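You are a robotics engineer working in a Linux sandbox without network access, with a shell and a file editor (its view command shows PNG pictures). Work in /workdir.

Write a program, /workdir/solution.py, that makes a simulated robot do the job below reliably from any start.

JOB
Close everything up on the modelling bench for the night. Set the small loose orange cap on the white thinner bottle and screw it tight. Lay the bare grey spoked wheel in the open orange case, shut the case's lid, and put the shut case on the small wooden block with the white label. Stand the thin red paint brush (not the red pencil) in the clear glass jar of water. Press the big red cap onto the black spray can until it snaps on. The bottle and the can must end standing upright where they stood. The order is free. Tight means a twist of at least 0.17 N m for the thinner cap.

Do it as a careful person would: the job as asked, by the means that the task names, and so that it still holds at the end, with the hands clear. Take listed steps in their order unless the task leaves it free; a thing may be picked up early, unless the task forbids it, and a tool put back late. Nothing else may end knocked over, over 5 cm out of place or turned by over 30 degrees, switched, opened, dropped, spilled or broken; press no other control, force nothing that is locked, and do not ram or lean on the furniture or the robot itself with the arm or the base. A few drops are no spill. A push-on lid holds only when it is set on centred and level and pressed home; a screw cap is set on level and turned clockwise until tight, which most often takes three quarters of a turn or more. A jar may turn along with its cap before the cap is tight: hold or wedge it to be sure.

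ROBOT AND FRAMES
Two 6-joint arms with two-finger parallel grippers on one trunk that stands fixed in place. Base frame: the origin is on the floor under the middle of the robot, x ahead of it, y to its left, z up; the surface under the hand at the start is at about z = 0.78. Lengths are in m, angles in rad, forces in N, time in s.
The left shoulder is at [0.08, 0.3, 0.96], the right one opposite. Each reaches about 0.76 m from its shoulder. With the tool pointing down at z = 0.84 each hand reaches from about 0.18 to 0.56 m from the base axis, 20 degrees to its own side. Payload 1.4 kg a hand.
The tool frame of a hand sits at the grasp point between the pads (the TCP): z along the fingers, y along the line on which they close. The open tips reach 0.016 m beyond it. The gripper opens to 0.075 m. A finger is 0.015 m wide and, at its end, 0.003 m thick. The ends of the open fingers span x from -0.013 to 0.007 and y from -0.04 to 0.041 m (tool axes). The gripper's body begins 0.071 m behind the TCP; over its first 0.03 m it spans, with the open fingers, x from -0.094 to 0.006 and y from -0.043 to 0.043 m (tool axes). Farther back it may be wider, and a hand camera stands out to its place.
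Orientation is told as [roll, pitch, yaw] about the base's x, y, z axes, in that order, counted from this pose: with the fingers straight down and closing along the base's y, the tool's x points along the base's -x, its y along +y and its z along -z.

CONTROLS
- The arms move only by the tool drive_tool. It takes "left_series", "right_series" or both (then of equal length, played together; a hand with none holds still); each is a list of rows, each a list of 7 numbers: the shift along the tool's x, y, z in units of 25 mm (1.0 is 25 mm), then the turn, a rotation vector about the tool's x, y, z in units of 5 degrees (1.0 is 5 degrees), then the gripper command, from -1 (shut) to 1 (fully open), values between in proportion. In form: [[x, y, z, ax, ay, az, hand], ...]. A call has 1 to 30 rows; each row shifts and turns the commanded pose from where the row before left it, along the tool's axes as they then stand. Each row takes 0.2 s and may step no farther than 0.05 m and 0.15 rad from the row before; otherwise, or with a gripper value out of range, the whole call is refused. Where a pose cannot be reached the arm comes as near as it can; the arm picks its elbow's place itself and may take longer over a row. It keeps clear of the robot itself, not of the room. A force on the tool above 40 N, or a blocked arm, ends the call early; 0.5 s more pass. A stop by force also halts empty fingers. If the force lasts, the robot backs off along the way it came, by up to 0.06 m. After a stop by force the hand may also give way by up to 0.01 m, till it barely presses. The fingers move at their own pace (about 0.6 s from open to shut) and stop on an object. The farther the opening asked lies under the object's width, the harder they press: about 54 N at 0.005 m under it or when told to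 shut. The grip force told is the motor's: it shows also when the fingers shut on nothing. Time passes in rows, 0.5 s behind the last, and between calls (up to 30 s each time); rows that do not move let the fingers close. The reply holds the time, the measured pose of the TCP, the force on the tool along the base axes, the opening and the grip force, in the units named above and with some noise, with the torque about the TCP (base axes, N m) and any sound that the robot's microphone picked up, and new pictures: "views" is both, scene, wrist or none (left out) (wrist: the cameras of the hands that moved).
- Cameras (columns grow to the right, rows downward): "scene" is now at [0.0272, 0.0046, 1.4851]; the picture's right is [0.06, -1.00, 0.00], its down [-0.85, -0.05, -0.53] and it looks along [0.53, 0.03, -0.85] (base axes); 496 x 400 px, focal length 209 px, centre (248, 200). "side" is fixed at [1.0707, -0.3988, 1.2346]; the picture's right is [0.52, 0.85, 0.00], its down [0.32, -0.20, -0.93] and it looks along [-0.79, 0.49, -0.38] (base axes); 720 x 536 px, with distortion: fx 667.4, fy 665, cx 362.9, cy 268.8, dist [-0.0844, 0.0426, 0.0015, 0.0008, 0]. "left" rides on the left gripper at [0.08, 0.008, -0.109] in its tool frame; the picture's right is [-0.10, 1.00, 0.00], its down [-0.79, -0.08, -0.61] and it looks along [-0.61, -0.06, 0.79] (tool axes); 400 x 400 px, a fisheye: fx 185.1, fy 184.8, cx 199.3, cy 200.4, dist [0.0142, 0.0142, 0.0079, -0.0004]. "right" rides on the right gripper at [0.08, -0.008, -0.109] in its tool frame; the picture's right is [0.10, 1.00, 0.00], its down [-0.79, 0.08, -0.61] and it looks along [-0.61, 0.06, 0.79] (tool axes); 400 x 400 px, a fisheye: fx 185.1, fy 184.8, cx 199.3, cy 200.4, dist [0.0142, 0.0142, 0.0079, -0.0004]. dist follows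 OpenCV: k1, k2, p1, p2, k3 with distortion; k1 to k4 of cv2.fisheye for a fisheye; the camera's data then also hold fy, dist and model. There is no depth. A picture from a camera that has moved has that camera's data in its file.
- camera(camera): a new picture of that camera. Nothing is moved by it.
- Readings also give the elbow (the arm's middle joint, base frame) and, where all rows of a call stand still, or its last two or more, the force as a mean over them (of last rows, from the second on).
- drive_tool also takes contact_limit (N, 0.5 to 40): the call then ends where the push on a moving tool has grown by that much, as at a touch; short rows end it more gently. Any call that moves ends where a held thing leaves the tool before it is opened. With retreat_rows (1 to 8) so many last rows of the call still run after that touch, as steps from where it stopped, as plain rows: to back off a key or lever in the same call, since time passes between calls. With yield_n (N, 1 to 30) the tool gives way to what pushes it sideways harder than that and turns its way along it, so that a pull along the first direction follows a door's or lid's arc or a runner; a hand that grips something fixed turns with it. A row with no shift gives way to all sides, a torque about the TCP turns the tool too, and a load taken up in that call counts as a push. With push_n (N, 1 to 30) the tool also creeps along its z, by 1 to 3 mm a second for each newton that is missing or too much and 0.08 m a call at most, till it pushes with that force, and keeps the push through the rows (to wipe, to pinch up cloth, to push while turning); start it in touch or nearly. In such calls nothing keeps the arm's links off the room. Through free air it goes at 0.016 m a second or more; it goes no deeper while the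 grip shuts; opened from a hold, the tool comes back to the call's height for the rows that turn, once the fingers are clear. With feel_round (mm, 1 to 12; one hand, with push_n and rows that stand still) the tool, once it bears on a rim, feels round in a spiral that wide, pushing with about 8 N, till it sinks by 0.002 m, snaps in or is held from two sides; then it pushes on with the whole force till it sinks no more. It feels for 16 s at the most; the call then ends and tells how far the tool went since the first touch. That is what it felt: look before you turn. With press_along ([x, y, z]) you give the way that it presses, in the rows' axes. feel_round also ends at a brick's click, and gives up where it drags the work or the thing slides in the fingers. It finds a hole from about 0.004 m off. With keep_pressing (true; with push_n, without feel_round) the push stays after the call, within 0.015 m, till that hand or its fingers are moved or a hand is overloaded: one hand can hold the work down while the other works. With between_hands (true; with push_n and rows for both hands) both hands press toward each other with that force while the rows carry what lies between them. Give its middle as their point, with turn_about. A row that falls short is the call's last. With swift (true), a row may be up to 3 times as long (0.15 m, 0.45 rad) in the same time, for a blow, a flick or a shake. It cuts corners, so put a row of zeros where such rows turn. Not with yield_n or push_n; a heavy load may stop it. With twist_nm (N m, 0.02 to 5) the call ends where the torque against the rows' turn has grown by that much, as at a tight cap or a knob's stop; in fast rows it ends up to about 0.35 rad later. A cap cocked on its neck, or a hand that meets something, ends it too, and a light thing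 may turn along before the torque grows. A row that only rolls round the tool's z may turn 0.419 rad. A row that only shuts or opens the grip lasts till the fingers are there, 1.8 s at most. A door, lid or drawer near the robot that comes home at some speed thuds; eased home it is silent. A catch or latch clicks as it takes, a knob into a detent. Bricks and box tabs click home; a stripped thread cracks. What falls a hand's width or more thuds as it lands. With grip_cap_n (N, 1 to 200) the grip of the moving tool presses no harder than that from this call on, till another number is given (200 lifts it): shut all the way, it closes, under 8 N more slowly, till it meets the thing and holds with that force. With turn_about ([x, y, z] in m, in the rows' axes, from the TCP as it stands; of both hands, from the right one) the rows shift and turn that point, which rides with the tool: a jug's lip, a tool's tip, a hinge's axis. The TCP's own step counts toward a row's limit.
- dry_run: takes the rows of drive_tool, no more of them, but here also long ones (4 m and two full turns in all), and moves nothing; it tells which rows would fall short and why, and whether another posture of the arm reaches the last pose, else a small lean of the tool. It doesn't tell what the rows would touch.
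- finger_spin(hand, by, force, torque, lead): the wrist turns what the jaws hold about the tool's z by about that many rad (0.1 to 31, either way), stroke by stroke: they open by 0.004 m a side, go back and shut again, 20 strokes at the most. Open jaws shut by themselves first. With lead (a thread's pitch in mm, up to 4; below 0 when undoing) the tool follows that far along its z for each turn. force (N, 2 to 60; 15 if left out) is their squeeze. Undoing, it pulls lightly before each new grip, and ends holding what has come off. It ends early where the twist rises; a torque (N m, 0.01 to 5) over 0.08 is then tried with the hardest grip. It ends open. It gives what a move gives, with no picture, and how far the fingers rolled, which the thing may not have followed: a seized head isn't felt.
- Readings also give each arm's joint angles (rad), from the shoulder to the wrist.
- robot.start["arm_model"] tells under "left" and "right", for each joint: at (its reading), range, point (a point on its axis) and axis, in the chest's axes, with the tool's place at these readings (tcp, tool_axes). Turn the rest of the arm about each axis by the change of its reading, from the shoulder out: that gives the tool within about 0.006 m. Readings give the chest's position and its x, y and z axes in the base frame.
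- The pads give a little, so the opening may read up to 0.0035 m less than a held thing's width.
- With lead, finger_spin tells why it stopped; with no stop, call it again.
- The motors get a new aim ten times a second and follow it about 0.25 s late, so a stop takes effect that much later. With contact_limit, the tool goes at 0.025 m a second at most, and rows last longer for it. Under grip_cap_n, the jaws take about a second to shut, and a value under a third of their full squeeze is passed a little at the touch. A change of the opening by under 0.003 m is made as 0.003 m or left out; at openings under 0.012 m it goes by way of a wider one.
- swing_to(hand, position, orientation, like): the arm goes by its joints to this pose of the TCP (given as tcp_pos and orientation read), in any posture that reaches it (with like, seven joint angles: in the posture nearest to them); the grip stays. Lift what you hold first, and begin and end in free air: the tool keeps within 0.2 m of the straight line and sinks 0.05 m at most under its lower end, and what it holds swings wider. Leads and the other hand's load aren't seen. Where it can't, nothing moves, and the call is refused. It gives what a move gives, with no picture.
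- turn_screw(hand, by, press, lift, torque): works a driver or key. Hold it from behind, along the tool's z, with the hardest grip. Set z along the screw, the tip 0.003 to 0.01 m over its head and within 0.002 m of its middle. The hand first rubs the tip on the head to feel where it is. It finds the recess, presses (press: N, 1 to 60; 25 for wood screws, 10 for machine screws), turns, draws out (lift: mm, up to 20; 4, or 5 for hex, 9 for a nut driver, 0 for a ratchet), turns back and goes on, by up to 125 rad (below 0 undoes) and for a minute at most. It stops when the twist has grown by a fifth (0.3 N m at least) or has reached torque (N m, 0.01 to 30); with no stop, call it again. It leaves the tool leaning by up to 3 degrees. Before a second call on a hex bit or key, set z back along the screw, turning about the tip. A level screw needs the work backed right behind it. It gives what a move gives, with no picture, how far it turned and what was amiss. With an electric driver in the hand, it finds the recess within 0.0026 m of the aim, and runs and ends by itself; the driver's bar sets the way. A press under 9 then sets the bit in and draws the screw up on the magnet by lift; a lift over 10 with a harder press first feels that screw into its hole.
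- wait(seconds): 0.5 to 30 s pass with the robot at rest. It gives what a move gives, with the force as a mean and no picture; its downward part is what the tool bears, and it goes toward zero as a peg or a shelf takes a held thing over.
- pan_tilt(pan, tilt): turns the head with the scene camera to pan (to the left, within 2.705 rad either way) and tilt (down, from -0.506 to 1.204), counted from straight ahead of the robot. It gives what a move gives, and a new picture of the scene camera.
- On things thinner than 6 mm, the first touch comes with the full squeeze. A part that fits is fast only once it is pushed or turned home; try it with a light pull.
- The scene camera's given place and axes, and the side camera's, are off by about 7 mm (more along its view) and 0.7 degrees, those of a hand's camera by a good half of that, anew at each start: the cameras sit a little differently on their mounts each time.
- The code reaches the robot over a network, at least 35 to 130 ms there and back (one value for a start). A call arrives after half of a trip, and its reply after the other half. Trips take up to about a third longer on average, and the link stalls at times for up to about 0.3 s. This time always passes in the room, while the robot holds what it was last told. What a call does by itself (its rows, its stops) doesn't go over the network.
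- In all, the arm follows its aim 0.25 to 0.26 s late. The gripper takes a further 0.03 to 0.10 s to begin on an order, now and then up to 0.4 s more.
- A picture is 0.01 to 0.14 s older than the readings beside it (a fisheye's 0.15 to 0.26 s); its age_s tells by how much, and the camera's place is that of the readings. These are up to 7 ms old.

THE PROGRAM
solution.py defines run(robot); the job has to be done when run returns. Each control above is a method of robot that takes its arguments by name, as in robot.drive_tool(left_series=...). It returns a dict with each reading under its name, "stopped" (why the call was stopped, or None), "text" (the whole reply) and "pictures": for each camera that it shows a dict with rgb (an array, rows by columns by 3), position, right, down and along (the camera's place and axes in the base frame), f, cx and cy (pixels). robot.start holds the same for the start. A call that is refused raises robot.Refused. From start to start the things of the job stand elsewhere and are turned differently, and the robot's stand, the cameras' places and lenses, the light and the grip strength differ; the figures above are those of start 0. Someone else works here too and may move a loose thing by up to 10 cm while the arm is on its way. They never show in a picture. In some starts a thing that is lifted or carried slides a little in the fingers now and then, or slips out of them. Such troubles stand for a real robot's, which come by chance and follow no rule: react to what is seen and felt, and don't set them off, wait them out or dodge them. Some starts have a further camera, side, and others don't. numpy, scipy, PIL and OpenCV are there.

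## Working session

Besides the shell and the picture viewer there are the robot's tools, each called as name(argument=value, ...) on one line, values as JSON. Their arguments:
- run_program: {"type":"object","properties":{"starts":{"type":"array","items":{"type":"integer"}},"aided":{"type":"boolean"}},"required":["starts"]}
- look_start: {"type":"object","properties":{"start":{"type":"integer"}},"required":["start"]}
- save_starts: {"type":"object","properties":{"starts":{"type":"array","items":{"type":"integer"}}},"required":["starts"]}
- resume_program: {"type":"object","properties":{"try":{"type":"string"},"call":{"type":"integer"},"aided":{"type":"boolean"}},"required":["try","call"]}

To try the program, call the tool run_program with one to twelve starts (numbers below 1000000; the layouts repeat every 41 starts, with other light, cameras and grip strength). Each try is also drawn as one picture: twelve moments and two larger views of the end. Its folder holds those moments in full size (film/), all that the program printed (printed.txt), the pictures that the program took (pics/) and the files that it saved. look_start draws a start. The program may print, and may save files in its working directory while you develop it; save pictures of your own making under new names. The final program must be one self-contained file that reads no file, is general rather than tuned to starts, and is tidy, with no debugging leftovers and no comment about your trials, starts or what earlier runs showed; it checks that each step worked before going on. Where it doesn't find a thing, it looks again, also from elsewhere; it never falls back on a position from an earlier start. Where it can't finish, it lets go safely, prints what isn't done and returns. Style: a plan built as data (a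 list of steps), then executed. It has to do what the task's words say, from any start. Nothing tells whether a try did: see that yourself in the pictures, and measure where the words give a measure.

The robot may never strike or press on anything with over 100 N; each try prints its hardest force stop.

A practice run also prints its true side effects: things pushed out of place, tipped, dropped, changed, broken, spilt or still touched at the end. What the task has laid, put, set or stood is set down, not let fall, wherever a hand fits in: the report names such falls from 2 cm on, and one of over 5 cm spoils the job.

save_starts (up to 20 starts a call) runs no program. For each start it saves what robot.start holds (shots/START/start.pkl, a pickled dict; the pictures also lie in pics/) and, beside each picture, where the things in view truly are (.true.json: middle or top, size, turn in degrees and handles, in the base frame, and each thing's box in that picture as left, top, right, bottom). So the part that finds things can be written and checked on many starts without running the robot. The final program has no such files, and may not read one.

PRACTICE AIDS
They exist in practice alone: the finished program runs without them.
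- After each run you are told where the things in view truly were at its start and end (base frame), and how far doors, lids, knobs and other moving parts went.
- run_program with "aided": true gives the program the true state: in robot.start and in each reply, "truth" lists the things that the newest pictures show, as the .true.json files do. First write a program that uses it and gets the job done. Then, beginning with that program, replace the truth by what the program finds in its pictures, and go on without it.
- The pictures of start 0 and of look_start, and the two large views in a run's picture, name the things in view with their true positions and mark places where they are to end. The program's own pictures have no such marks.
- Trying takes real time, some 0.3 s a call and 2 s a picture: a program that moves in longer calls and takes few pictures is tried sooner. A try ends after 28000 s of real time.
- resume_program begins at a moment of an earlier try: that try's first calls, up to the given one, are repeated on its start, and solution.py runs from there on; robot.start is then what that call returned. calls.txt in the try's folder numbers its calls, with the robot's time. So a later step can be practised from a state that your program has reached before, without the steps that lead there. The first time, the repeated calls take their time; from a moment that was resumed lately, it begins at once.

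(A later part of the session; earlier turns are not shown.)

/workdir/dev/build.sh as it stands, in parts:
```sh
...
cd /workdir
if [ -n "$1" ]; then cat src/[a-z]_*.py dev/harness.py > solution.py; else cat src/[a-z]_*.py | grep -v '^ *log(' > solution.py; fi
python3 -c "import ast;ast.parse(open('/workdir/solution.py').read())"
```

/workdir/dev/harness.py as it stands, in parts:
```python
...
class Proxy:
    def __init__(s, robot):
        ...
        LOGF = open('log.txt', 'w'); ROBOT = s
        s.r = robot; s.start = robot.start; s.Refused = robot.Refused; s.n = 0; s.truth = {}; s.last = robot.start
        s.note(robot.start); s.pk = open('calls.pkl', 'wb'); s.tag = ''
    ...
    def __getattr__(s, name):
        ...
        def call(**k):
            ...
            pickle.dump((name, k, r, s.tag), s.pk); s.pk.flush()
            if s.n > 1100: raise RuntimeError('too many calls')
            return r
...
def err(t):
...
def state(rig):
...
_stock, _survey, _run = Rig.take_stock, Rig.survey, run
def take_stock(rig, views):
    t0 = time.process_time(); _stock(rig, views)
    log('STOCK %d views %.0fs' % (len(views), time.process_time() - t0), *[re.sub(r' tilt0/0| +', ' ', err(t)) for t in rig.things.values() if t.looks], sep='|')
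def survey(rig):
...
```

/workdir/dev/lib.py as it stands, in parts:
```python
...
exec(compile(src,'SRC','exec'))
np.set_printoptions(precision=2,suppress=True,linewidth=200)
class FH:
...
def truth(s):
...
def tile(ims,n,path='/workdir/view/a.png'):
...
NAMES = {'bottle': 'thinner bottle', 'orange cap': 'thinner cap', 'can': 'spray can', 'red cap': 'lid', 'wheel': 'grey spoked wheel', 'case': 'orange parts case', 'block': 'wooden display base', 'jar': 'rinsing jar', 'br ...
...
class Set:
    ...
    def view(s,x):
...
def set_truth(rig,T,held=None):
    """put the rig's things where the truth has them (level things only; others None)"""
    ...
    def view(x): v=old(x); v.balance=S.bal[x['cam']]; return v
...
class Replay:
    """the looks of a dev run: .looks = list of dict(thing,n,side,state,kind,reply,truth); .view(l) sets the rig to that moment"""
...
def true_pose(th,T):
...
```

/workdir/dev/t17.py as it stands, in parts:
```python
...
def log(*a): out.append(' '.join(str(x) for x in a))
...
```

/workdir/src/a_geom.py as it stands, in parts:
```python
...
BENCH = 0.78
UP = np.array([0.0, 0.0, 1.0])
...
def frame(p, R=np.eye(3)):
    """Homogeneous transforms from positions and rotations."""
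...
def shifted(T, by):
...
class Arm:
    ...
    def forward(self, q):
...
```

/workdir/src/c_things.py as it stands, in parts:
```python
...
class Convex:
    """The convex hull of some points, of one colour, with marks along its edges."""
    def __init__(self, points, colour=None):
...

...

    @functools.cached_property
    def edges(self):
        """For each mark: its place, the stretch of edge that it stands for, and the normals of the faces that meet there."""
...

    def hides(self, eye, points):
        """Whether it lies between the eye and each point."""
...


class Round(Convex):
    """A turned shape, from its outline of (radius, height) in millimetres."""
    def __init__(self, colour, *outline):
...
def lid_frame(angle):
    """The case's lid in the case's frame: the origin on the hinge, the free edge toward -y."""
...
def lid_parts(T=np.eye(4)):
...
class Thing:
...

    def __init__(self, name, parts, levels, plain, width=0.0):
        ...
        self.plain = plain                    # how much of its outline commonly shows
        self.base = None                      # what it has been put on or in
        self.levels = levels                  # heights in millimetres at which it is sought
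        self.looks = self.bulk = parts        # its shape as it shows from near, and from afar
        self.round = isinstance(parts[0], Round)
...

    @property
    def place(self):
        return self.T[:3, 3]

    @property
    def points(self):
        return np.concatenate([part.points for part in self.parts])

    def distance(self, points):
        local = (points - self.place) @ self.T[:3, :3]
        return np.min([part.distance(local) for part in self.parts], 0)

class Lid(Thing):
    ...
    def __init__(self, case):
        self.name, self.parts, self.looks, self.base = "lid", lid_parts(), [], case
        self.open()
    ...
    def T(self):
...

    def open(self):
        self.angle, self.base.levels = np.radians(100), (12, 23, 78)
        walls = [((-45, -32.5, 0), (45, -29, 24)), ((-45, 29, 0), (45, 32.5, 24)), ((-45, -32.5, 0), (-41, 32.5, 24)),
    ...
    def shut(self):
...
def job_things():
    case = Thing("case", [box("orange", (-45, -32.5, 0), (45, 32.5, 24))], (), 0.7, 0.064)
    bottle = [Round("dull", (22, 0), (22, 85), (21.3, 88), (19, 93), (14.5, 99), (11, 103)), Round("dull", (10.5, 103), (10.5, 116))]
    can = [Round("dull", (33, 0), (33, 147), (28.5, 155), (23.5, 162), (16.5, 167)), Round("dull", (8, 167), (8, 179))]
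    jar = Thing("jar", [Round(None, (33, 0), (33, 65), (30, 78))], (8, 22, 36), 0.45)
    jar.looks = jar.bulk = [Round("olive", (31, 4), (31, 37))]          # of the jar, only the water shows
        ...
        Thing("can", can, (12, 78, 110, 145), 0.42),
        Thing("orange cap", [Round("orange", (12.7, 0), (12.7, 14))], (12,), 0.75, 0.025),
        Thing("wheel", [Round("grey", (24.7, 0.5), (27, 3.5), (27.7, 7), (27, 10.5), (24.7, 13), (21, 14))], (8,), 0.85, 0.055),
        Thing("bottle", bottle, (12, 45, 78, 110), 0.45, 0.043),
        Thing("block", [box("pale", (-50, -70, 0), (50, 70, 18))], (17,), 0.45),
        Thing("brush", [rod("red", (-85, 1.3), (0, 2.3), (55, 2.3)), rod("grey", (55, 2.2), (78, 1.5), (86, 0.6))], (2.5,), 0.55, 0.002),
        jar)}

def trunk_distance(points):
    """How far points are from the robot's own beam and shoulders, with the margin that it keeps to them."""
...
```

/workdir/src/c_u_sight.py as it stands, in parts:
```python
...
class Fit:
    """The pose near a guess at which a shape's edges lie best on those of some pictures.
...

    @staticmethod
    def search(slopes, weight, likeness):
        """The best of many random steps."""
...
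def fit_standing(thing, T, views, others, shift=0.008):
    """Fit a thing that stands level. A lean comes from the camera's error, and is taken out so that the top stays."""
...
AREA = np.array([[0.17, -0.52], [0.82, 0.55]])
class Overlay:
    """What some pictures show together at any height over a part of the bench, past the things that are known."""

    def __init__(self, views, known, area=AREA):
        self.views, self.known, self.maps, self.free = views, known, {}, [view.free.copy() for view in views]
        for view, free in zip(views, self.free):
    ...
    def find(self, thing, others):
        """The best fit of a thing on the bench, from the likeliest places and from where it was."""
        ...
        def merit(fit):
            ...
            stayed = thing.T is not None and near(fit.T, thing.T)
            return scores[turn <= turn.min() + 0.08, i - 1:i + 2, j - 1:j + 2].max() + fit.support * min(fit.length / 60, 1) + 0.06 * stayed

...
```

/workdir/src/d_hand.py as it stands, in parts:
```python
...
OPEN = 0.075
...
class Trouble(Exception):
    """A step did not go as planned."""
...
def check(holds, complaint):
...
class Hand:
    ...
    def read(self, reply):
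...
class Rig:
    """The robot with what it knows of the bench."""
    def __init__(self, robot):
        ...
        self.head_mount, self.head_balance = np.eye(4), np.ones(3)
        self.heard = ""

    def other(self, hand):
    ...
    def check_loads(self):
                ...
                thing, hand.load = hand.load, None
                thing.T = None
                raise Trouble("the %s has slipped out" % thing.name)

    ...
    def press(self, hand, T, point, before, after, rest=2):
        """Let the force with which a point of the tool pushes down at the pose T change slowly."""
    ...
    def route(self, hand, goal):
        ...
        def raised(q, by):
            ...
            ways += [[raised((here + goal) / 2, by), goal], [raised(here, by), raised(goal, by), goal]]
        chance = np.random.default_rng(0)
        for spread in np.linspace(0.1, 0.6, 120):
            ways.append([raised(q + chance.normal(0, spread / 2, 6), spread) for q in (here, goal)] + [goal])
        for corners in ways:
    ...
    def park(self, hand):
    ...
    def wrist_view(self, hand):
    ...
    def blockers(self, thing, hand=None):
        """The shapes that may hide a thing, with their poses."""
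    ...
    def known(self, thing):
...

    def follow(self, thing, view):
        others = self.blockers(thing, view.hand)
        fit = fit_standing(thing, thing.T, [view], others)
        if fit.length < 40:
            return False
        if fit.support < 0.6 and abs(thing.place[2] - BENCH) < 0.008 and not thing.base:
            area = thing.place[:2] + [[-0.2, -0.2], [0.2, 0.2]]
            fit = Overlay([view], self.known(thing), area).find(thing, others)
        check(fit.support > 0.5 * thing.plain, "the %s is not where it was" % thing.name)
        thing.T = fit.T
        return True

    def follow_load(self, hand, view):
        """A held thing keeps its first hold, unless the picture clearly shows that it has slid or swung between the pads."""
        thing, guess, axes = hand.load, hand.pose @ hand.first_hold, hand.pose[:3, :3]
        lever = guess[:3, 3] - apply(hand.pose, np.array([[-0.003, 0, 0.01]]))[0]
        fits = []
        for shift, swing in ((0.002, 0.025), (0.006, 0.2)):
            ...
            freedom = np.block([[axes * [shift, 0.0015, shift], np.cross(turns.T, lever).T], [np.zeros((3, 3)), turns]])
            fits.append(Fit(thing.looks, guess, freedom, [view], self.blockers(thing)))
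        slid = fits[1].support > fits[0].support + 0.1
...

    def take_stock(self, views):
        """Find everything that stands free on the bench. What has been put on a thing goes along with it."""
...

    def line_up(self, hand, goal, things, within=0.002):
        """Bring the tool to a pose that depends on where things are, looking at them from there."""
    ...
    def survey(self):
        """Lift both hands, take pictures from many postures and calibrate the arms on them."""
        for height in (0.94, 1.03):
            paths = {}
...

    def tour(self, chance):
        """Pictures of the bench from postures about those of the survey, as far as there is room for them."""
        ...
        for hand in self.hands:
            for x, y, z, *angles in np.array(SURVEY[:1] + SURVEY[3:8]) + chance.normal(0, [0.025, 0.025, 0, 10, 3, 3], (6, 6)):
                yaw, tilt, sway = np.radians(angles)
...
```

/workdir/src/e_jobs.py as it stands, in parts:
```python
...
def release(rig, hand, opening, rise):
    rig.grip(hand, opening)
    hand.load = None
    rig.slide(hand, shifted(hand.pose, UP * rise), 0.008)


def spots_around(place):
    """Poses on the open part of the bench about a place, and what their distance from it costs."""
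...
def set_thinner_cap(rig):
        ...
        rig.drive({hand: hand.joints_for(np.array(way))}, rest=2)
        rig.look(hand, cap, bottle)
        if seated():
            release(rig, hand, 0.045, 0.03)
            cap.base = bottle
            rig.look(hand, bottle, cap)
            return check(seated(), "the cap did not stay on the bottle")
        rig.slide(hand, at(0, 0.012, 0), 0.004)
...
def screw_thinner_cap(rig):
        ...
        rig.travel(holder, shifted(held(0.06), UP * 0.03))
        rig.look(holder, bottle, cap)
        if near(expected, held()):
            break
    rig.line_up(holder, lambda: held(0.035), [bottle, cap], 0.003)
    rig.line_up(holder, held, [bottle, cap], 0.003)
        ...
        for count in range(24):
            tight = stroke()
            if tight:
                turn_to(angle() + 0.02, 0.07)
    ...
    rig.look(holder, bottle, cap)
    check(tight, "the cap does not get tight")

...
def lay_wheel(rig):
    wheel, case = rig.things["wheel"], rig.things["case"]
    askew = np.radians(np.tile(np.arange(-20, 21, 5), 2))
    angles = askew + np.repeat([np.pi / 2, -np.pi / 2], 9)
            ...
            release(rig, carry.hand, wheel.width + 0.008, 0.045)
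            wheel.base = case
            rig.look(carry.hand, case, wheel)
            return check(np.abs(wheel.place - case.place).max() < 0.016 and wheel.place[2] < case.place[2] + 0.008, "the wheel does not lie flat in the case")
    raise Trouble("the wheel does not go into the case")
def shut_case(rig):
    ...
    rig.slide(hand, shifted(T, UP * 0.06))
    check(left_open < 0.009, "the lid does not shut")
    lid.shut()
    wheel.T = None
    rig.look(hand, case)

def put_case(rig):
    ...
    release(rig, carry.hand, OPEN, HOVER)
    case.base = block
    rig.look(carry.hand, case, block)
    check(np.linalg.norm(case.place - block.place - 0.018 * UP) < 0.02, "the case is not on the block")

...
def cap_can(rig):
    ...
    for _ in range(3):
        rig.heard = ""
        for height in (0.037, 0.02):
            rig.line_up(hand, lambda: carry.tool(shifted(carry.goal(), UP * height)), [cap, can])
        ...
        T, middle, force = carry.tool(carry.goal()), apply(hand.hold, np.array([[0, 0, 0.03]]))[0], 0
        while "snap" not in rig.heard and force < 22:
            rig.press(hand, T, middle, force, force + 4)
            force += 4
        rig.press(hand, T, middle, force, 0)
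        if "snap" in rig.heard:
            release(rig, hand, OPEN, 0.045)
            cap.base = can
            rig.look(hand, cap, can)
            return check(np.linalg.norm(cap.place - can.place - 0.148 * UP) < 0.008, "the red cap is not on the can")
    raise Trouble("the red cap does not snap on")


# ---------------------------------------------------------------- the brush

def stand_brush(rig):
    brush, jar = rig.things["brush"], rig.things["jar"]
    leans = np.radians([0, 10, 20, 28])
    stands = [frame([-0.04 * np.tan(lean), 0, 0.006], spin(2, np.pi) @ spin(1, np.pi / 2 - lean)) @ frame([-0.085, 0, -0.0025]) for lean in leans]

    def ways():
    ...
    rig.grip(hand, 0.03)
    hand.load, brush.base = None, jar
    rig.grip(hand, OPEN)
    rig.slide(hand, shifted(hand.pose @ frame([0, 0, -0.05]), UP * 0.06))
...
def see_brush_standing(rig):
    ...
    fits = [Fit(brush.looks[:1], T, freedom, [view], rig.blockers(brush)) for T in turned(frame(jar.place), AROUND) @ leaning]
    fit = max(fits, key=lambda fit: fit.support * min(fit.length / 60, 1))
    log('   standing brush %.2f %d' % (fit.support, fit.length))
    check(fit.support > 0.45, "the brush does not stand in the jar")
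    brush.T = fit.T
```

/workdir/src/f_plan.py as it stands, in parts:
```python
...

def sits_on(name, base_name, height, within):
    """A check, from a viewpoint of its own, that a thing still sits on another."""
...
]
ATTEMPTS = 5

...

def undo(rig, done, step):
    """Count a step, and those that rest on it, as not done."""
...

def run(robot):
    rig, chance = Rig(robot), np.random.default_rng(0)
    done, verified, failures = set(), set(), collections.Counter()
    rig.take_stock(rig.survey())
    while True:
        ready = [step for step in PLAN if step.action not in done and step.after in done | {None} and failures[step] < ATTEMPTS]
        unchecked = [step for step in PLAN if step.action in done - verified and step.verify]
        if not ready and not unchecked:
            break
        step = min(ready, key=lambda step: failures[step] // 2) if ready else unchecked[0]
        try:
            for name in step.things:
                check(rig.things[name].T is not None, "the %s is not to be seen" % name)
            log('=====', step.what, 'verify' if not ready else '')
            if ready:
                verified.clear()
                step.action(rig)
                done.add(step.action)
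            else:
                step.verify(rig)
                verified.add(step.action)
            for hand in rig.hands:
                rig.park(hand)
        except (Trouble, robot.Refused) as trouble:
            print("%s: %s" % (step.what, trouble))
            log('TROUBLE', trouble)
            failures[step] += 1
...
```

```bash
cd /workdir; python3 - <<'EOF'
import re
def sub(path, old, new, n=1):
    s=open(path).read(); assert s.count(old)>=1, (path, old[:60]); open(path,'w').write(s.replace(old,new) if n==0 else s.replace(old,new,n))
P='src/c_things.py'
s=open(P).read()
a=s.index('    @functools.cached_property\n    def inside'); b=s.index('    def hides(')
open(P,'w').write(s[:a]+s[b:])
sub(P,'''        self.base = None                      # what it has been put on or in
''','''        self.base = None                      # what it has been put on or in
        self.fast = False                     # whether it has been made fast there
''')
sub(P,'''    def distance(self, points):
        local =''','''    def gripped(self, width):
        """How it looks between the fingers: a thin cap gives."""
        give = (width + 0.001) / np.ptp(self.points[:, 1])
        return [Convex(part.points * [1, give, 1], part.colour) for part in self.looks] if self.round and 0.85 < give < 0.98 else self.looks

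    def distance(self, points):
        local =''')
sub(P,'''    def open(self):
''','''    def flip(self):
        self.shut() if self.angle else self.open()

    def open(self):
''')
sub(P,'''    bottle = [Round("dull", (22, 0), (22, 85), (21.3, 88), (19, 93), (14.5, 99), (11, 103)), Round("dull", (10.5, 103), (10.5, 116))]
    can = [Round("dull", (33, 0), (33, 147), (28.5, 155), (23.5, 162), (16.5, 167)), Round("dull", (8, 167), (8, 179))]
''','''    bottle = [Round("dull", (20, 0), (22, 4), (22, 84), (10.5, 103)), Round("dull", (10, 103), (10, 115.5))]
    can = [Round("dull", (29, 0), (31.5, 6), (31.5, 14)), Round("dull", (31.5, 14), (31.5, 147.5)),
           Round("dull", (31, 147.5), (26, 155), (20.5, 162), (13.5, 167)), Round("dull", (8, 167), (8, 179))]
''')
sub(P,'''def trunk_distance(''','''# What each thing is to go on, how high its foot then is over that thing's, and how far off its middle it may be.
SEATS = {"orange cap": ("bottle", 0.107, 0.008), "red cap": ("can", 0.148, 0.010),
         "wheel": ("case", 0.002, 0.018), "case": ("block", 0.018, 0.025)}


def trunk_distance(''')

P='src/d_hand.py'
s=open(P).read()
a=s.index('    def follow(self'); b=s.index('    def follow_load(')
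s=s[:a]+'''    def follow(self, thing, view):
        others = self.blockers(thing, view.hand)
        fit = fit_standing(thing, thing.T, [view], others)
        if fit.length < 40:
            return False
        if fit.support < 0.8 * thing.plain and not thing.base:
            found = Overlay([view], self.known(thing), thing.place, 0.13).find(thing, others)
            if found.support > max(0.9 * thing.plain, fit.support + 0.15) and found.length > 0.5 * fit.length:
                fit = found
        check(fit.support > 0.5 * thing.plain, "the %s is not where it was" % thing.name)
        thing.T = fit.T
        if thing.base and thing.base.round:
            # A cap shows more plainly than what it is on.
            thing.base.T = frame(np.r_[thing.place[:2], BENCH])
        return True

'''+s[b:]
a=s.index('    def take_stock('); b=s.index('    def line_up(')
s=s[:a]+'''    def seated(self, thing):
        """Whether a thing is on what it is to go on."""
        name, height, play = SEATS[thing.name]
        if thing.T is None or self.things[name].T is None:
            return False
        offset = thing.place - self.things[name].place
        return np.linalg.norm(offset[:2]) < play and abs(offset[2] - height) < 0.008

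    def locate(self, thing, last, views):
        """The best fit of a thing: on the bench near where it was last, on its seat, or else anywhere."""
        others, thing.T = self.blockers(thing), last
        fits = []
        if last is not None:
            fits += [Overlay(views, self.known(thing), thing.place, 0.2).find(thing, others), fit_standing(thing, last, views, others)]
            if thing.name in SEATS:
                name, height, _ = SEATS[thing.name]
                places = [np.r_[T[:2, 3], BENCH + height] for T in (last, self.things[name].T) if T is not None]
                fits += [fit_standing(thing, frame(place, last[:3, :3]), views, others) for place in places]
        if not any(fit.worth > 0.7 * thing.plain for fit in fits):
            fits.append(Overlay(views, self.known(thing)).find(thing, others))
        return max(fits, key=lambda fit: fit.worth)

    def take_stock(self, views):
        """Find every thing anew, and what it is on. What has been made fast on a thing goes along with it."""
        case, lid, wheel = (self.things[name] for name in ("case", "lid", "wheel"))
        for thing in self.things.values():
            if thing.T is not None:
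                self.last_seen[thing] = thing.T
        sought = [thing for thing in self.things.values() if thing.looks and not thing.fast]
        for thing in sought:
            thing.T = None
        for again in (False, True):
            for thing in sought:
                if again and thing.T is not None and thing.name not in ("red cap", "case", "can", "orange cap"):
                    continue
                fit = self.locate(thing, self.last_seen.get(thing), views)
                if thing is case and case in self.last_seen:
                    lid.flip()
                    other = self.locate(case, self.last_seen[case], views)
                    if other.worth > fit.worth + 0.04:
                        fit = other
                    else:
                        lid.flip()
                thing.T = fit.T if fit.worth > 0.55 * thing.plain else None
        for thing in self.things.values():
            if thing.fast and thing.T is not None and thing.base.T is not None:
                thing.T = shifted(thing.T, (thing.base.place - self.last_seen[thing.base][:3, 3]) * [1, 1, 0])
            elif thing in sought and thing.name in SEATS:
                thing.base = self.things[SEATS[thing.name][0]] if self.seated(thing) else None
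        if wheel.fast and lid.angle:
            wheel.fast = False
            self.take_stock(views)

'''+s[b:]
open(P,'w').write(s)
sub(P,'''                thing.T = None
                raise Trouble("the %s has slipped''','''                raise Trouble("the %s has slipped''')
sub(P,'''        self.heard = ""
''','''        self.heard, self.last_seen = "", {}
''')
sub(P,'''fits.append(Fit(thing.looks, guess''','''fits.append(Fit(thing.gripped(hand.width), guess''')

P='src/c_u_sight.py'
sub(P,'''    @staticmethod
    def search(''','''    @property
    def worth(self):
        return self.support * min(self.length / 60, 1)

    @staticmethod
    def search(''')
sub(P,'''.max() + fit.support * min(fit.length / 60, 1) + 0.06''','''.max() + fit.worth + 0.06''')
sub(P,'''    def __init__(self, views, known, area=AREA):
''','''    def __init__(self, views, known, middle=None, reach=0.0):
        area = AREA if middle is None else middle[:2] + np.array([[-1], [1]]) * (reach + 0.05)
''')

P='src/e_jobs.py'
sub(P,'''            cap.base = bottle
            rig.look(hand, bottle, cap)
            return check(seated(), "the cap did not stay on the bottle")''','''            rig.look(hand, bottle, cap)
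            return confirm(rig, cap)''')
sub(P,'''def spots_around(''','''def confirm(rig, thing):
    host = rig.things[SEATS[thing.name][0]]
    check(rig.seated(thing), "the %s has not stayed on the %s" % (thing.name, host.name))
    thing.base = host


def spots_around(''')
sub(P,'rig.look(holder, bottle, cap)','rig.look(holder, cap)',0)
sub(P,'[bottle, cap], 0.003)','[cap], 0.003)',0)
sub(P,'''        rig.look(hand, cap, bottle)
        for G in way[1:]:
            rig.line_up(hand, lambda: axis() @ G, [cap, bottle])''','''        rig.look(hand, cap)
        for G in way[1:]:
            rig.line_up(hand, lambda: axis() @ G, [cap])''')
sub(P,'''            tight = stroke()
            if tight:''','''            cap.fast = stroke()
            if cap.fast:''')
sub(P,'check(tight, "the cap does','check(cap.fast, "the cap does')
sub(P,'''            wheel.base = case
            rig.look(carry.hand, case, wheel)
            return check(np.abs(wheel.place - case.place).max() < 0.016 and wheel.place[2] < case.place[2] + 0.008, "the wheel does not lie flat in the case")''','''            rig.look(carry.hand, case, wheel)
            return confirm(rig, wheel)''')
sub(P,'''    lid.shut()
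    wheel.T = None
''','''    lid.shut()
    rig.last_seen[wheel], wheel.T, wheel.fast = wheel.T, None, True
''')
sub(P,'''    case.base = block
    rig.look(carry.hand, case, block)
    check(np.linalg.norm(case.place - block.place - 0.018 * UP) < 0.02, "the case is not on the block")''','''    rig.look(carry.hand, case, block)
    confirm(rig, case)''')
sub(P,'''        rig.heard = ""
        for height''','''        for height''')
sub(P,'''        while "snap" not in rig.heard and force < 22:
            rig.press(hand, T, middle, force, force + 4)
            force += 4
        rig.press(hand, T, middle, force, 0)
        if "snap" in rig.heard:
            release(rig, hand, OPEN, 0.045)
            cap.base = can
            rig.look(hand, cap, can)
            return check(np.linalg.norm(cap.place - can.place - 0.148 * UP) < 0.008, "the red cap is not on the can")
''','''        try:
            while "snap" not in rig.heard and force < 22:
                rig.press(hand, T, middle, force, force + 4)
                force += 4
            rig.press(hand, T, middle, force, 0)
        finally:
            if "snap" in rig.heard:
                hand.load, cap.base, cap.fast = None, can, True
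        if cap.fast:
            release(rig, hand, OPEN, 0.045)
            rig.look(hand, cap)
            return confirm(rig, cap)
''')
sub(P,'''    hand.load, brush.base = None, jar
''','''    hand.load = None
''')
sub(P,'''    brush, jar = rig.things["brush"], rig.things["jar"]
    leans =''','''    brush, jar = rig.things["brush"], rig.things["jar"]
    if brush.T is None:
        return see_brush_standing(rig)
    leans =''')
sub(P,'''key=lambda fit: fit.support * min(fit.length / 60, 1))''','''key=lambda fit: fit.worth)''')
sub(P,'''    brush.T = fit.T
''','''    brush.T, brush.base, brush.fast = fit.T, jar, True
''')
sub(P,'''    askew = np''','''    check(rig.things["lid"].angle, "the case is shut")
    askew = np''')

P='src/f_plan.py'
s=open(P).read()
a=s.index('def sits_on'); b=s.index('ATTEMPTS =')
s=s[:a]+'''def placed(name):
    return lambda things: things[name].base is not None


def fast(name):
    return lambda things: things[name].fast


# What is to be done, by which action, the things that must be known for it, what must be so before it, and what is so after it.
Step = collections.namedtuple("Step", "what action things needs done")

PLAN = [
    Step("set the orange cap on the bottle", set_thinner_cap, ("orange cap", "bottle"), None, placed("orange cap")),
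    Step("lay the wheel in the case", lay_wheel, ("wheel", "case"), None, placed("wheel")),
    Step("shut the case", shut_case, ("case",), placed("wheel"), fast("wheel")),
    Step("put the case on the block", put_case, ("case", "block"), fast("wheel"), placed("case")),
    Step("screw the orange cap tight", screw_thinner_cap, ("bottle",), placed("orange cap"), fast("orange cap")),
    Step("press the red cap onto the can", cap_can, ("red cap", "can"), None, fast("red cap")),
    Step("stand the brush in the jar", stand_brush, ("jar",), None, fast("brush")),
]
'''+s[b:]
a=s.index('def undo(')
s=s[:a]+'''def run(robot):
    rig, attempts = Rig(robot), collections.Counter()
    rig.take_stock(rig.survey())
    while True:
        open_steps = [step for step in PLAN if not step.done(rig.things)]
        ready = [step for step in open_steps if attempts[step] < ATTEMPTS and (not step.needs or step.needs(rig.things))]
        if not ready:
            break
        step = min(ready, key=lambda step: attempts[step] // 2)
        attempts[step] += 1
        try:
            log('=====', step.what)
            for name in step.things:
                check(rig.things[name].T is not None, "the %s is not to be seen" % name)
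            step.action(rig)
            for hand in rig.hands:
                rig.park(hand)
        except (Trouble, robot.Refused) as trouble:
            print("Trouble in the step to %s: %s" % (step.what, trouble))
            log('TROUBLE', trouble)
            clear_hands(rig)
            with contextlib.suppress(Trouble, robot.Refused):
                rig.take_stock(rig.tour())
    for step in open_steps:
        print("Not done:", step.what)
'''
open(P,'w').write(s)
P='src/d_hand.py'
sub(P,'def tour(self, chance):','def tour(self):')
sub(P,'+ chance.normal(0, [0.025','+ self.chance.normal(0, [0.025')
sub(P,'''        self.heard, self.last_seen = "", {}
''','''        self.heard, self.last_seen = "", {}
        self.chance = np.random.default_rng(0)
''')
sub(P,'''        chance = np.random.default_rng(0)
        for spread''','''        for spread''')
sub(P,'raised(q + chance.normal','raised(q + self.chance.normal')
EOF
grep -n "see_brush_standing" -A14 src/e_jobs.py | tail -16; cat dev/t17.py
```

```text
479-    except NoWay:
--
491:    see_brush_standing(rig)
492-
493-
494:def see_brush_standing(rig):
495-    """The brush leans on the jar's rim, toward some heading."""
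496-    brush, jar = rig.things["brush"], rig.things["jar"]
497-    view = rig.wrist_view(inspect(rig, jar.place + UP * 0.07, jar))
498-    leaning = frame([-0.024, 0, 0.006], spin(2, np.pi) @ spin(1, np.radians(61))) @ frame([-0.085, 0, -0.0025])
499-    freedom = np.diag([0.005, 0.005, 0.003, 0.06, 0.06, 0.1])
500-    fits = [Fit(brush.looks[:1], T, freedom, [view], rig.blockers(brush)) for T in turned(frame(jar.place), AROUND) @ leaning]
501-    fit = max(fits, key=lambda fit: fit.worth)
502-    log('   standing brush %.2f %d' % (fit.support, fit.length))
503-    check(fit.support > 0.45, "the brush does not stand in the jar")
504-    brush.T, brush.base, brush.fast = fit.T, jar, True
exec(open('/workdir/dev/lib.py').read())
class Stop(Exception): pass
out=[]
def log(*a): out.append(' '.join(str(x) for x in a))
def halt(*a,**k): raise Stop
Rig.park=halt; Rig.travel=halt
t0=time.time()
for s in eval(sys.argv[1]):
    rig=fake_rig(s); th=rig.things; o=[]
    for f in (set_thinner_cap,lay_wheel,shut_case,put_case,cap_can,stand_brush,screw_thinner_cap):
        out.clear()
        try: f(rig)
        except Stop:
            w=out[-1].split()
            if f is screw_thinner_cap: o.append(w[2][:3]+'*'*('0.01' in out[-1])); continue
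            k=[i for i,x in enumerate(w) if x in HANDS][0]; o.append('%s%.1f'%(w[k][0],float(w[k-1]))+'*'*(f in (lay_wheel,stand_brush) and len(out)==1))
        except Trouble: o.append('NONE')
        except ValueError: o.append('?')
        if f is set_thinner_cap: th['orange cap'].T=shifted(th['bottle'].T,UP*0.108)
        if f is lay_wheel: th['wheel'].T=None
        if f is shut_case: th['lid'].shut()
        if f is put_case: th['case'].T=shifted(th['block'].T,UP*0.018)
        if f is cap_can: th['red cap'].T=shifted(th['can'].T,UP*0.135)
    print(s,*o,end='\n' if s%3==2 else ' || ',flush=True)
print(time.time()-t0)
```

```bash
cd /workdir; python3 - <<'EOF'
def sub(path, old, new, n=1):
    s=open(path).read(); assert s.count(old)>=1, (path, old[:60]); open(path,'w').write(s.replace(old,new) if n==0 else s.replace(old,new,n))
sub('src/d_hand.py','''                raise Trouble("the %s has slipped''','''                self.last_seen[thing], thing.T = thing.T, None
                raise Trouble("the %s has slipped''')
sub('dev/harness.py',"""    t0 = time.process_time(); _stock(rig, views)
""","""    pickle.dump(('follow', dict(thing='STOCK', n=ROBOT.n, side='scene', count=len(views)), state(rig), 'stock'), ROBOT.pk)
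    t0 = time.process_time(); _stock(rig, views)
""")
sub('dev/harness.py',"""[re.sub(r' tilt0/0| +', ' ', err(t)) for t in rig.things.values() if t.looks], sep='|')""","""[re.sub(r' tilt0/0| +', ' ', err(t)) + 'ON' * bool(t.base) for t in rig.things.values() if t.looks], 'lid open' * bool(rig.things['lid'].angle), sep='|')
    ROBOT.stocks += 1
    if ROBOT.stocks > 4: raise RuntimeError('too many troubles')""")
sub('dev/harness.py',"s.n = 0;","s.n = s.stocks = 0;")
sub('dev/harness.py',"s.n > 1100","s.n > 560")
EOF
cat > dev/t37.py <<'EOF'
exec(open('/workdir/dev/lib.py').read())
R=Replay(sys.argv[1]); rig=R.rig; used={l['n'] for l in R.looks}
heads=[i for i,p in enumerate(R.pics) if p['side']=='scene']; T0=R.pics[heads[0]]['truth']
_loc=Rig.locate; W={}
def loc(s,th,last,views):
    f=_loc(s,th,last,views); W.setdefault(th.name,[]).append('%.2f'%f.worth); return f
Rig.locate=loc
for h in eval(sys.argv[2]):
    i=heads[h]; P=[p for p in R.pics[max(heads[h-1]+1,i-12):i+1] if p['n'] not in used]; V=[R.view(p) for p in P]; T=P[-1]['truth']
    rig.last_seen={}; W.clear()
    for t in rig.things.values():
        if t.looks: t.base=None; t.fast=False
    set_truth(rig,T0); 
    if T['parts case lid']['now']<5: rig.things['case'].T=true_pose(rig.things['case'],T)
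    t0=time.time(); rig.take_stock(V)
    print(h,len(V),'%.0fs'%(time.time()-t0),'open' if rig.things['lid'].angle else 'shut',T['parts case lid']['now'])
    for t in rig.things.values():
        if t.looks: print('   ',t.name,None if t.T is None else ((t.place-true_pose(t,T)[:3,3])*1e3).round(),'ON'*bool(t.base),'/'.join(W[t.name]),end=';')
    print()
EOF
python3 dev/t37.py 023_start0 "[1,3,6]" & python3 dev/t37.py 023_start15 "[1,3,7]" > /tmp/b.txt; wait; cat /tmp/b.txt
```

```text
Traceback (most recent call last):
  File "/workdir/dev/t37.py", line 15, in <module>
    t0=time.time(); rig.take_stock(V)
                    ~~~~~~~~~~~~~~^^^
  File "SRC", line 1147, in take_stock
AttributeError: 'Lid' object has no attribute 'fast'
Traceback (most recent call last):
  File "/workdir/dev/t37.py", line 15, in <module>
    t0=time.time(); rig.take_stock(V)
                    ~~~~~~~~~~~~~~^^^
  File "SRC", line 1147, in take_stock
AttributeError: 'Lid' object has no attribute 'fast'
```

```bash
cd /workdir; sed -i 's/self.name, self.parts, self.looks, self.base = "lid", lid_parts(), \[\], case/self.name, self.parts, self.looks, self.base, self.fast = "lid", lid_parts(), [], case, False/' src/c_things.py
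python3 dev/t37.py 023_start0 "[1,3,6]" & python3 dev/t37.py 023_start15 "[1,3,7]" > /tmp/b.txt; wait; cat /tmp/b.txt
```

```text
1 13 25s shut -0.0
    red cap [-1.  0. -1.]  0.82/0.92;    case [-2.  0.  0.] ON 0.53/0.66/0.56/0.53;    can [-3. -0.  0.]  0.50/0.50;    orange cap [-0.  2. -1.] ON 0.24/0.82;    wheel [ 18.  30. -16.]  0.60;    bottle [-0.  2.  1.]  0.56;    block [-2.  1. -1.]  0.37;    brush [-2. -2. -0.]  0.58;    jar [-2.  1. -2.]  0.49;
3 12 23s shut -0.0
    red cap [-2.  1. -0.] ON 0.30/0.91;    case [-2.  1. -0.] ON 0.51/0.68/0.58/0.50;    can [-4. -3.  2.]  0.37/0.45;    orange cap [-1.  2. -1.] ON 0.24/0.84;    wheel [  1.  35. -13.]  0.62;    bottle [-0.  2.  1.]  0.58;    block [-2.  0. -1.]  0.36;    brush [-2. -2. -1.]  0.52;    jar [-2.  1. -2.]  0.46;
6 13 29s shut -0.0
    red cap [-1. -0. -1.] ON 0.30/0.87;    case [-2.  0. -0.] ON 0.51/0.67/0.56/0.50;    can [-2. -3.  2.]  0.38/0.47;    orange cap [ 0.  2. -2.] ON 0.33/0.84;    wheel [  0.  37. -12.]  0.61;    bottle [-0.  2.  1.]  0.56;    block [-2.  0. -1.]  0.36;    brush None  0.27/0.22;    jar [-0.  1. -3.]  0.44;
1 13 23s open 100.0
    red cap [-2. -1. -2.]  0.86/0.91;    case [-2. -2. -0.]  0.65/0.66/0.65/0.66;    can [-1.  0. -1.]  0.55/0.55;    orange cap [-2.  1. -2.]  0.63/0.77;    wheel [-2. -1.  2.]  0.92;    bottle [-2. -0. -0.]  0.61;    block [-1. -0. -3.]  0.49;    brush [-2. -1. -4.]  0.52;    jar [-2.  0. -3.]  0.48;
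3 12 22s open 100.1
    red cap [-2. -1. -2.]  0.85/0.91;    case [-3. -2. -0.]  0.65/0.62/0.65/0.62;    can [-1. -0. -1.]  0.57/0.57;    orange cap [-2. -1. -1.] ON 0.55/0.82;    wheel [-2. -2. -0.] ON 0.97;    bottle [-2. -0.  1.]  0.49;    block [-1. -1. -3.]  0.52;    brush [-2. -2. -5.]  0.49;    jar [-3.  0. -3.]  0.45;
7 13 27s open 100.1
    red cap [-0. -1. -1.] ON 0.36/0.93;    case [-2. -2.  0.]  0.63/0.61/0.64/0.62;    can [-1.  1. -0.]  0.36/0.43;    orange cap [-3. -1. -0.] ON 0.56/0.79;    wheel [-2. -2. -0.] ON 0.96;    bottle [-2. -0.  1.]  0.50;    block [-0. -1. -2.]  0.48;    brush None  0.30/0.30;    jar [-3.  0. -2.]  0.43;
```

```bash
cd /workdir; cat > dev/sub.py <<'EOF'
def sub(path, old, new, n=1):
    path='/workdir/src/'+path if '/' not in path else path
    s=open(path).read(); assert s.count(old)>=1, (path, old[:60]); open(path,'w').write(s.replace(old,new) if n==0 else s.replace(old,new,n))
def cut(path, a, b, new=''):
    path='/workdir/src/'+path if '/' not in path else path
    s=open(path).read(); i=s.index(a); j=s.index(b,i) if b else len(s); open(path,'w').write(s[:i]+new+s[j:])
EOF
python3 - <<'EOF'
exec(open('/workdir/dev/sub.py').read())
cut('c_things.py','    def flip(self)','    def open(self)')
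cut('d_hand.py','''                fit = self.locate(thing, self.last_seen.get(thing), views)
''','''        for thing in self.things.values():
            if thing.fast and''','''                if thing is case:
                    lid.open()
                fit = self.locate(thing, self.last_seen.get(thing), views)
                if thing is case and case in self.last_seen and not self.lid_shows(fit.T, views):
                    lid.shut()
                    fit = self.locate(case, self.last_seen[case], views)
                thing.T = fit.T if fit.worth > 0.75 * thing.plain else None
''')
sub('d_hand.py','''    def locate(self''','''    def lid_shows(self, T, views):
        """Whether an open lid shows on the case at T."""
        case = self.things["case"]
        fit = Fit(lid_parts(), T @ lid_frame(np.radians(100)), np.diag([0.002] * 3 + [0.06] * 3), views, self.blockers(case))
        log('   open lid %.2f/%d' % (fit.support, fit.length))
        return fit.worth > 0.42

    def locate(self''')
sub('d_hand.py','fit.worth > 0.7 * thing.plain for','fit.worth > 0.8 * thing.plain for')
sub('c_things.py','(), 0.7, 0.064)','(), 0.62, 0.064)')
sub('c_things.py','(12,), 0.75, 0.025)','(12,), 0.78, 0.025)')
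sub('c_things.py','(8,), 0.85, 0.055)','(8,), 0.92, 0.055)')
sub('c_things.py','(17,), 0.45)','(17,), 0.4)')
sub('c_things.py','(2.5,), 0.55, 0.002)','(2.5,), 0.52, 0.002)')
sub('e_jobs.py','''    check(left_open < 0.009, "the lid does not shut")
''','''    view = rig.wrist_view(hand)
    check(left_open < 0.009 and not rig.lid_shows(case.T, [view]), "the lid does not shut")
''')
sub('e_jobs.py','''wheel.T, None, True
    rig.look(hand, case)''','''wheel.T, None, True
    rig.follow(case, view)''')
sub('/workdir/dev/lib.py',"np.set_printoptions(","def log(*a,**k): pass\nnp.set_printoptions(")
EOF
sed -i 's/^R=Replay/def log(*a): print(*a,end=" ")\nR=Replay/' dev/t37.py
python3 dev/t37.py 023_start0 "[1]" & python3 dev/t37.py 023_start15 "[3]" > /tmp/b.txt; wait; cat /tmp/b.txt
python3 - <<'EOF'
exec(open('/workdir/dev/lib.py').read())
def log(*a): print(*a,end=" ")
for run in ('023_start0','023_start15'):
    R=Replay(run)
    for l in R.looks:
        if l['thing']=='case' and l['kind']=='follow':
            v=R.view(l); print(l['n'],l['truth']['parts case lid']['now'],end=''); R.rig.lid_shows(R.rig.things['case'].T,[v]); print(';',end=' ')
EOF
```

```text
   open lid 0.18/1543    open lid 0.18/1542 1 13 27s shut -0.0
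    red cap [-1.  0. -1.]  0.82/0.92;    case [-2.  0.  0.] ON 0.53/0.66/0.53/0.56;    can [-3. -0.  0.]  0.50/0.50;    orange cap [-0.  2. -1.] ON 0.24/0.82;    wheel None  0.60/0.50;    bottle [-0.  2.  1.]  0.56;    block [-2.  1. -1.]  0.37;    brush [-2. -2. -0.]  0.58;    jar [-2.  1. -2.]  0.49;
   open lid 0.59/432    open lid 0.59/432 3 12 19s open 100.1
    red cap [-2. -1. -2.]  0.85/0.91;    case [-3. -2. -0.]  0.65/0.65;    can [-1. -0. -1.]  0.57/0.57;    orange cap [-2. -1. -1.] ON 0.55/0.82;    wheel [-2. -2. -0.] ON 0.97;    bottle [-2. -0.  1.]  0.49;    block [-1. -1. -3.]  0.52;    brush [-2. -2. -5.]  0.49;    jar [-3.  0. -3.]  0.45;
61 100.0   open lid 0.68/428 ; 65 100.0   open lid 0.66/414 ; 69 100.0   open lid 0.67/421 ; 72 100.0   open lid 0.67/300 ; 78 -0.0   open lid 0.30/470 ; 81 -0.0   open lid 0.17/176 ; 84 -0.0   open lid 0.25/109 ; 86 -0.0   open lid 0.25/47 ; 96 -0.0   open lid 0.18/160 ; 667 -0.0   open lid 0.13/225 ; 109 100.0   open lid 0.53/404 ; 115 100.0   open lid 0.63/395 ; 119 100.1   open lid 0.66/428 ; 
```

```bash
cd /workdir; python3 - <<'EOF'
s=open('dev/t17.py').read()
s=s.replace("th=rig.things; o=[]","""th=rig.things; o=[]; rng=np.random.default_rng(s+1000*int(sys.argv[2]))
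    for t in th.values():
        if t.looks: t.T=shifted(t.T,rng.normal([-.002,0,-.001],[.002,.002,.001]))
    for h in rig.hands:
        h.zero=np.radians(rng.uniform(-1,1,6)*[.3,.3,.3,3.5,2,2.7]); h.base=h.arm.forward(h.rest)[:3,3]-h.arm.forward(h.rest+h.zero)[:3,3]""")
s=s.replace("th['wheel'].T=None","th['wheel'].T=shifted(th['case'].T,UP*.002)").replace("th['lid'].shut()","th['lid'].shut(); th['wheel'].T=None").replace("UP*0.135","UP*0.148")
s=s.replace("    print(s,*o,end='\\n' if s%3==2 else ' || ',flush=True)","    if 'NONE' in o or any(float(x.strip('lr*'))>2.2 or '*' in x[2:] and x is not o[-1] for x in o): print(s,*o,flush=True)")
open('dev/t17.py','w').write(s)
EOF
python3 dev/t17.py "range(40)" 1 & python3 dev/t17.py "range(40)" 2 > /tmp/b.txt; wait; echo; cat /tmp/b.txt
```

```text
3 r1.2 r2.0 l0.2 r0.7 l0.3 l0.4 2.3*
6 r0.3 NONE l2.5 NONE l0.1 l0.3 0.5
7 r0.5 r1.8 l0.2 l0.3 l0.5 l1.6* 1.4*
12 r0.4 r2.1 r0.1 l0.7 l1.4 l2.4 1.8*
15 r0.1 r1.9 l2.2 l2.3 l0.3 l1.0 0.4
18 NONE r2.0 r0.1 r0.5 l1.2 l0.3 1.6*
22 r0.1 r1.8 r0.1 l0.6 l0.3 l2.2* 0.1
23 r1.6 r2.2* r0.2 l0.6 l0.5 l0.3 0.1
28 r0.7 r1.9 r0.6 r2.3 l0.0 l0.2 2.5*
29 r0.3 l2.3 l0.2 l0.2 l0.0 l1.4* 1.7*
31 r0.6 l2.6 l0.4 r2.1 l0.6 l2.7 0.2
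33 r0.7 r3.1 r0.2 l0.4 l0.1 l0.3 2.0*
34 r0.1 l2.5 r0.1 l0.8 l0.2 l1.2 0.2
36 r1.5 r1.9 l0.1 r0.4 NONE l0.8 2.5*
39 r0.3 r1.7 r0.2 l0.7 l0.6 l3.0 0.9
50.953675985336304

3 r1.0 r2.0 l0.2 r0.7 l0.3 l0.4 2.6*
6 r0.3 NONE l1.6 r2.5 l0.1 l0.3 0.2
7 r0.5 r1.8 l0.2 l0.3 l0.5 l1.5* 1.3*
12 r0.3 r2.3 r0.1 l0.7 l1.7 l2.6 1.7*
15 r0.1 r1.9 NONE l2.5 l0.3 l1.0 0.3
18 NONE r2.0 r0.1 r0.3 l1.3 l0.4 1.9*
22 r0.1 r1.8 r0.1 l0.7 l0.2 l2.1* 0.2
23 r1.2 r2.8* l0.2 l0.4 l0.5 l0.3 0.1
28 r0.6 r1.9 r0.4 r1.3 l0.0 l0.2 2.4*
29 r0.3 l2.3 l0.2 l0.4 l0.0 l1.4* 1.6*
31 r0.6 l2.6 l0.2 r2.8 l0.6 l3.0 0.3
33 r0.6 r2.4 r0.2 l0.4 l0.1 l0.3 1.8*
34 r0.1 r2.6 r0.1 l0.8 l0.2 l0.9 0.2
36 r1.5 r1.9 l0.1 r0.4 l3.1 l0.8 3.0*
39 r0.3 r1.7 r0.2 l0.7 l0.3 l2.7 0.4
51.28606677055359
```

```bash
cd /workdir; grep -h -m1 -o "thinner cap[^}]*" runs/021_start18/log.txt | head -2; python3 - <<'EOF'
exec(open('/workdir/dev/lib.py').read())
for s in (6,15,18,36):
    T=truth(s); print(s,{n:(T[k]['centre'][:2],T[k]['yaw']) if k in T else None for n,k in NAMES.items()})
print([ (t['centre']) for t in Set('021_start18').truth.values() if t['name']=='thinner cap'])
ims=[cv2.imread(glob.glob(f'/workdir/shots/{s}/pics/*scene.png')[0])[...,::-1][60:300,90:410] for s in (6,15,18,36)]
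tile([cv2.resize(i,None,fx=2,fy=2) for i in ims],2)
EOF
```

```text
6 {'bottle': ([0.408, -0.1], 137.0), 'orange cap': ([0.46, -0.27], -90.0), 'can': ([0.461, 0.081], -91.0), 'red cap': ([0.5, 0.21], -90.0), 'wheel': ([0.282, -0.145], -119.0), 'case': ([0.376, 0.034], 88.0), 'block': ([0.525, -0.04], 0.0), 'jar': ([0.63, 0.039], 19.0), 'brush': ([0.313, 0.273], -164.0)}
15 {'bottle': ([0.394, -0.104], -180.0), 'orange cap': ([0.41, -0.22], -90.0), 'can': ([0.377, 0.158], -104.0), 'red cap': ([0.45, 0.26], -90.0), 'wheel': ([0.259, -0.25], -101.0), 'case': ([0.238, 0.108], 57.0), 'block': ([0.407, 0.025], -94.0), 'jar': ([0.589, 0.072], 32.0), 'brush': ([0.315, 0.298], 71.0)}
18 {'bottle': ([0.484, -0.28], 63.0), 'orange cap': None, 'can': ([0.417, 0.209], -97.0), 'red cap': ([0.5, 0.26], -90.0), 'wheel': ([0.289, -0.132], -48.0), 'case': ([0.34, -0.027], 154.0), 'block': ([0.523, -0.093], 6.0), 'jar': ([0.678, 0.164], -74.0), 'brush': ([0.272, 0.269], -110.0)}
36 {'bottle': ([0.539, -0.21], -143.0), 'orange cap': ([0.51, -0.27], -90.0), 'can': ([0.46, 0.23], -178.0), 'red cap': ([0.55, 0.21], -90.0), 'wheel': ([0.429, -0.3], 134.0), 'case': ([0.323, -0.072], 27.0), 'block': ([0.556, -0.088], -95.0), 'jar': ([0.66, 0.15], -90.0), 'brush': ([0.317, 0.123], -119.0)}
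[[0.46, -0.22, 0.787]]
```

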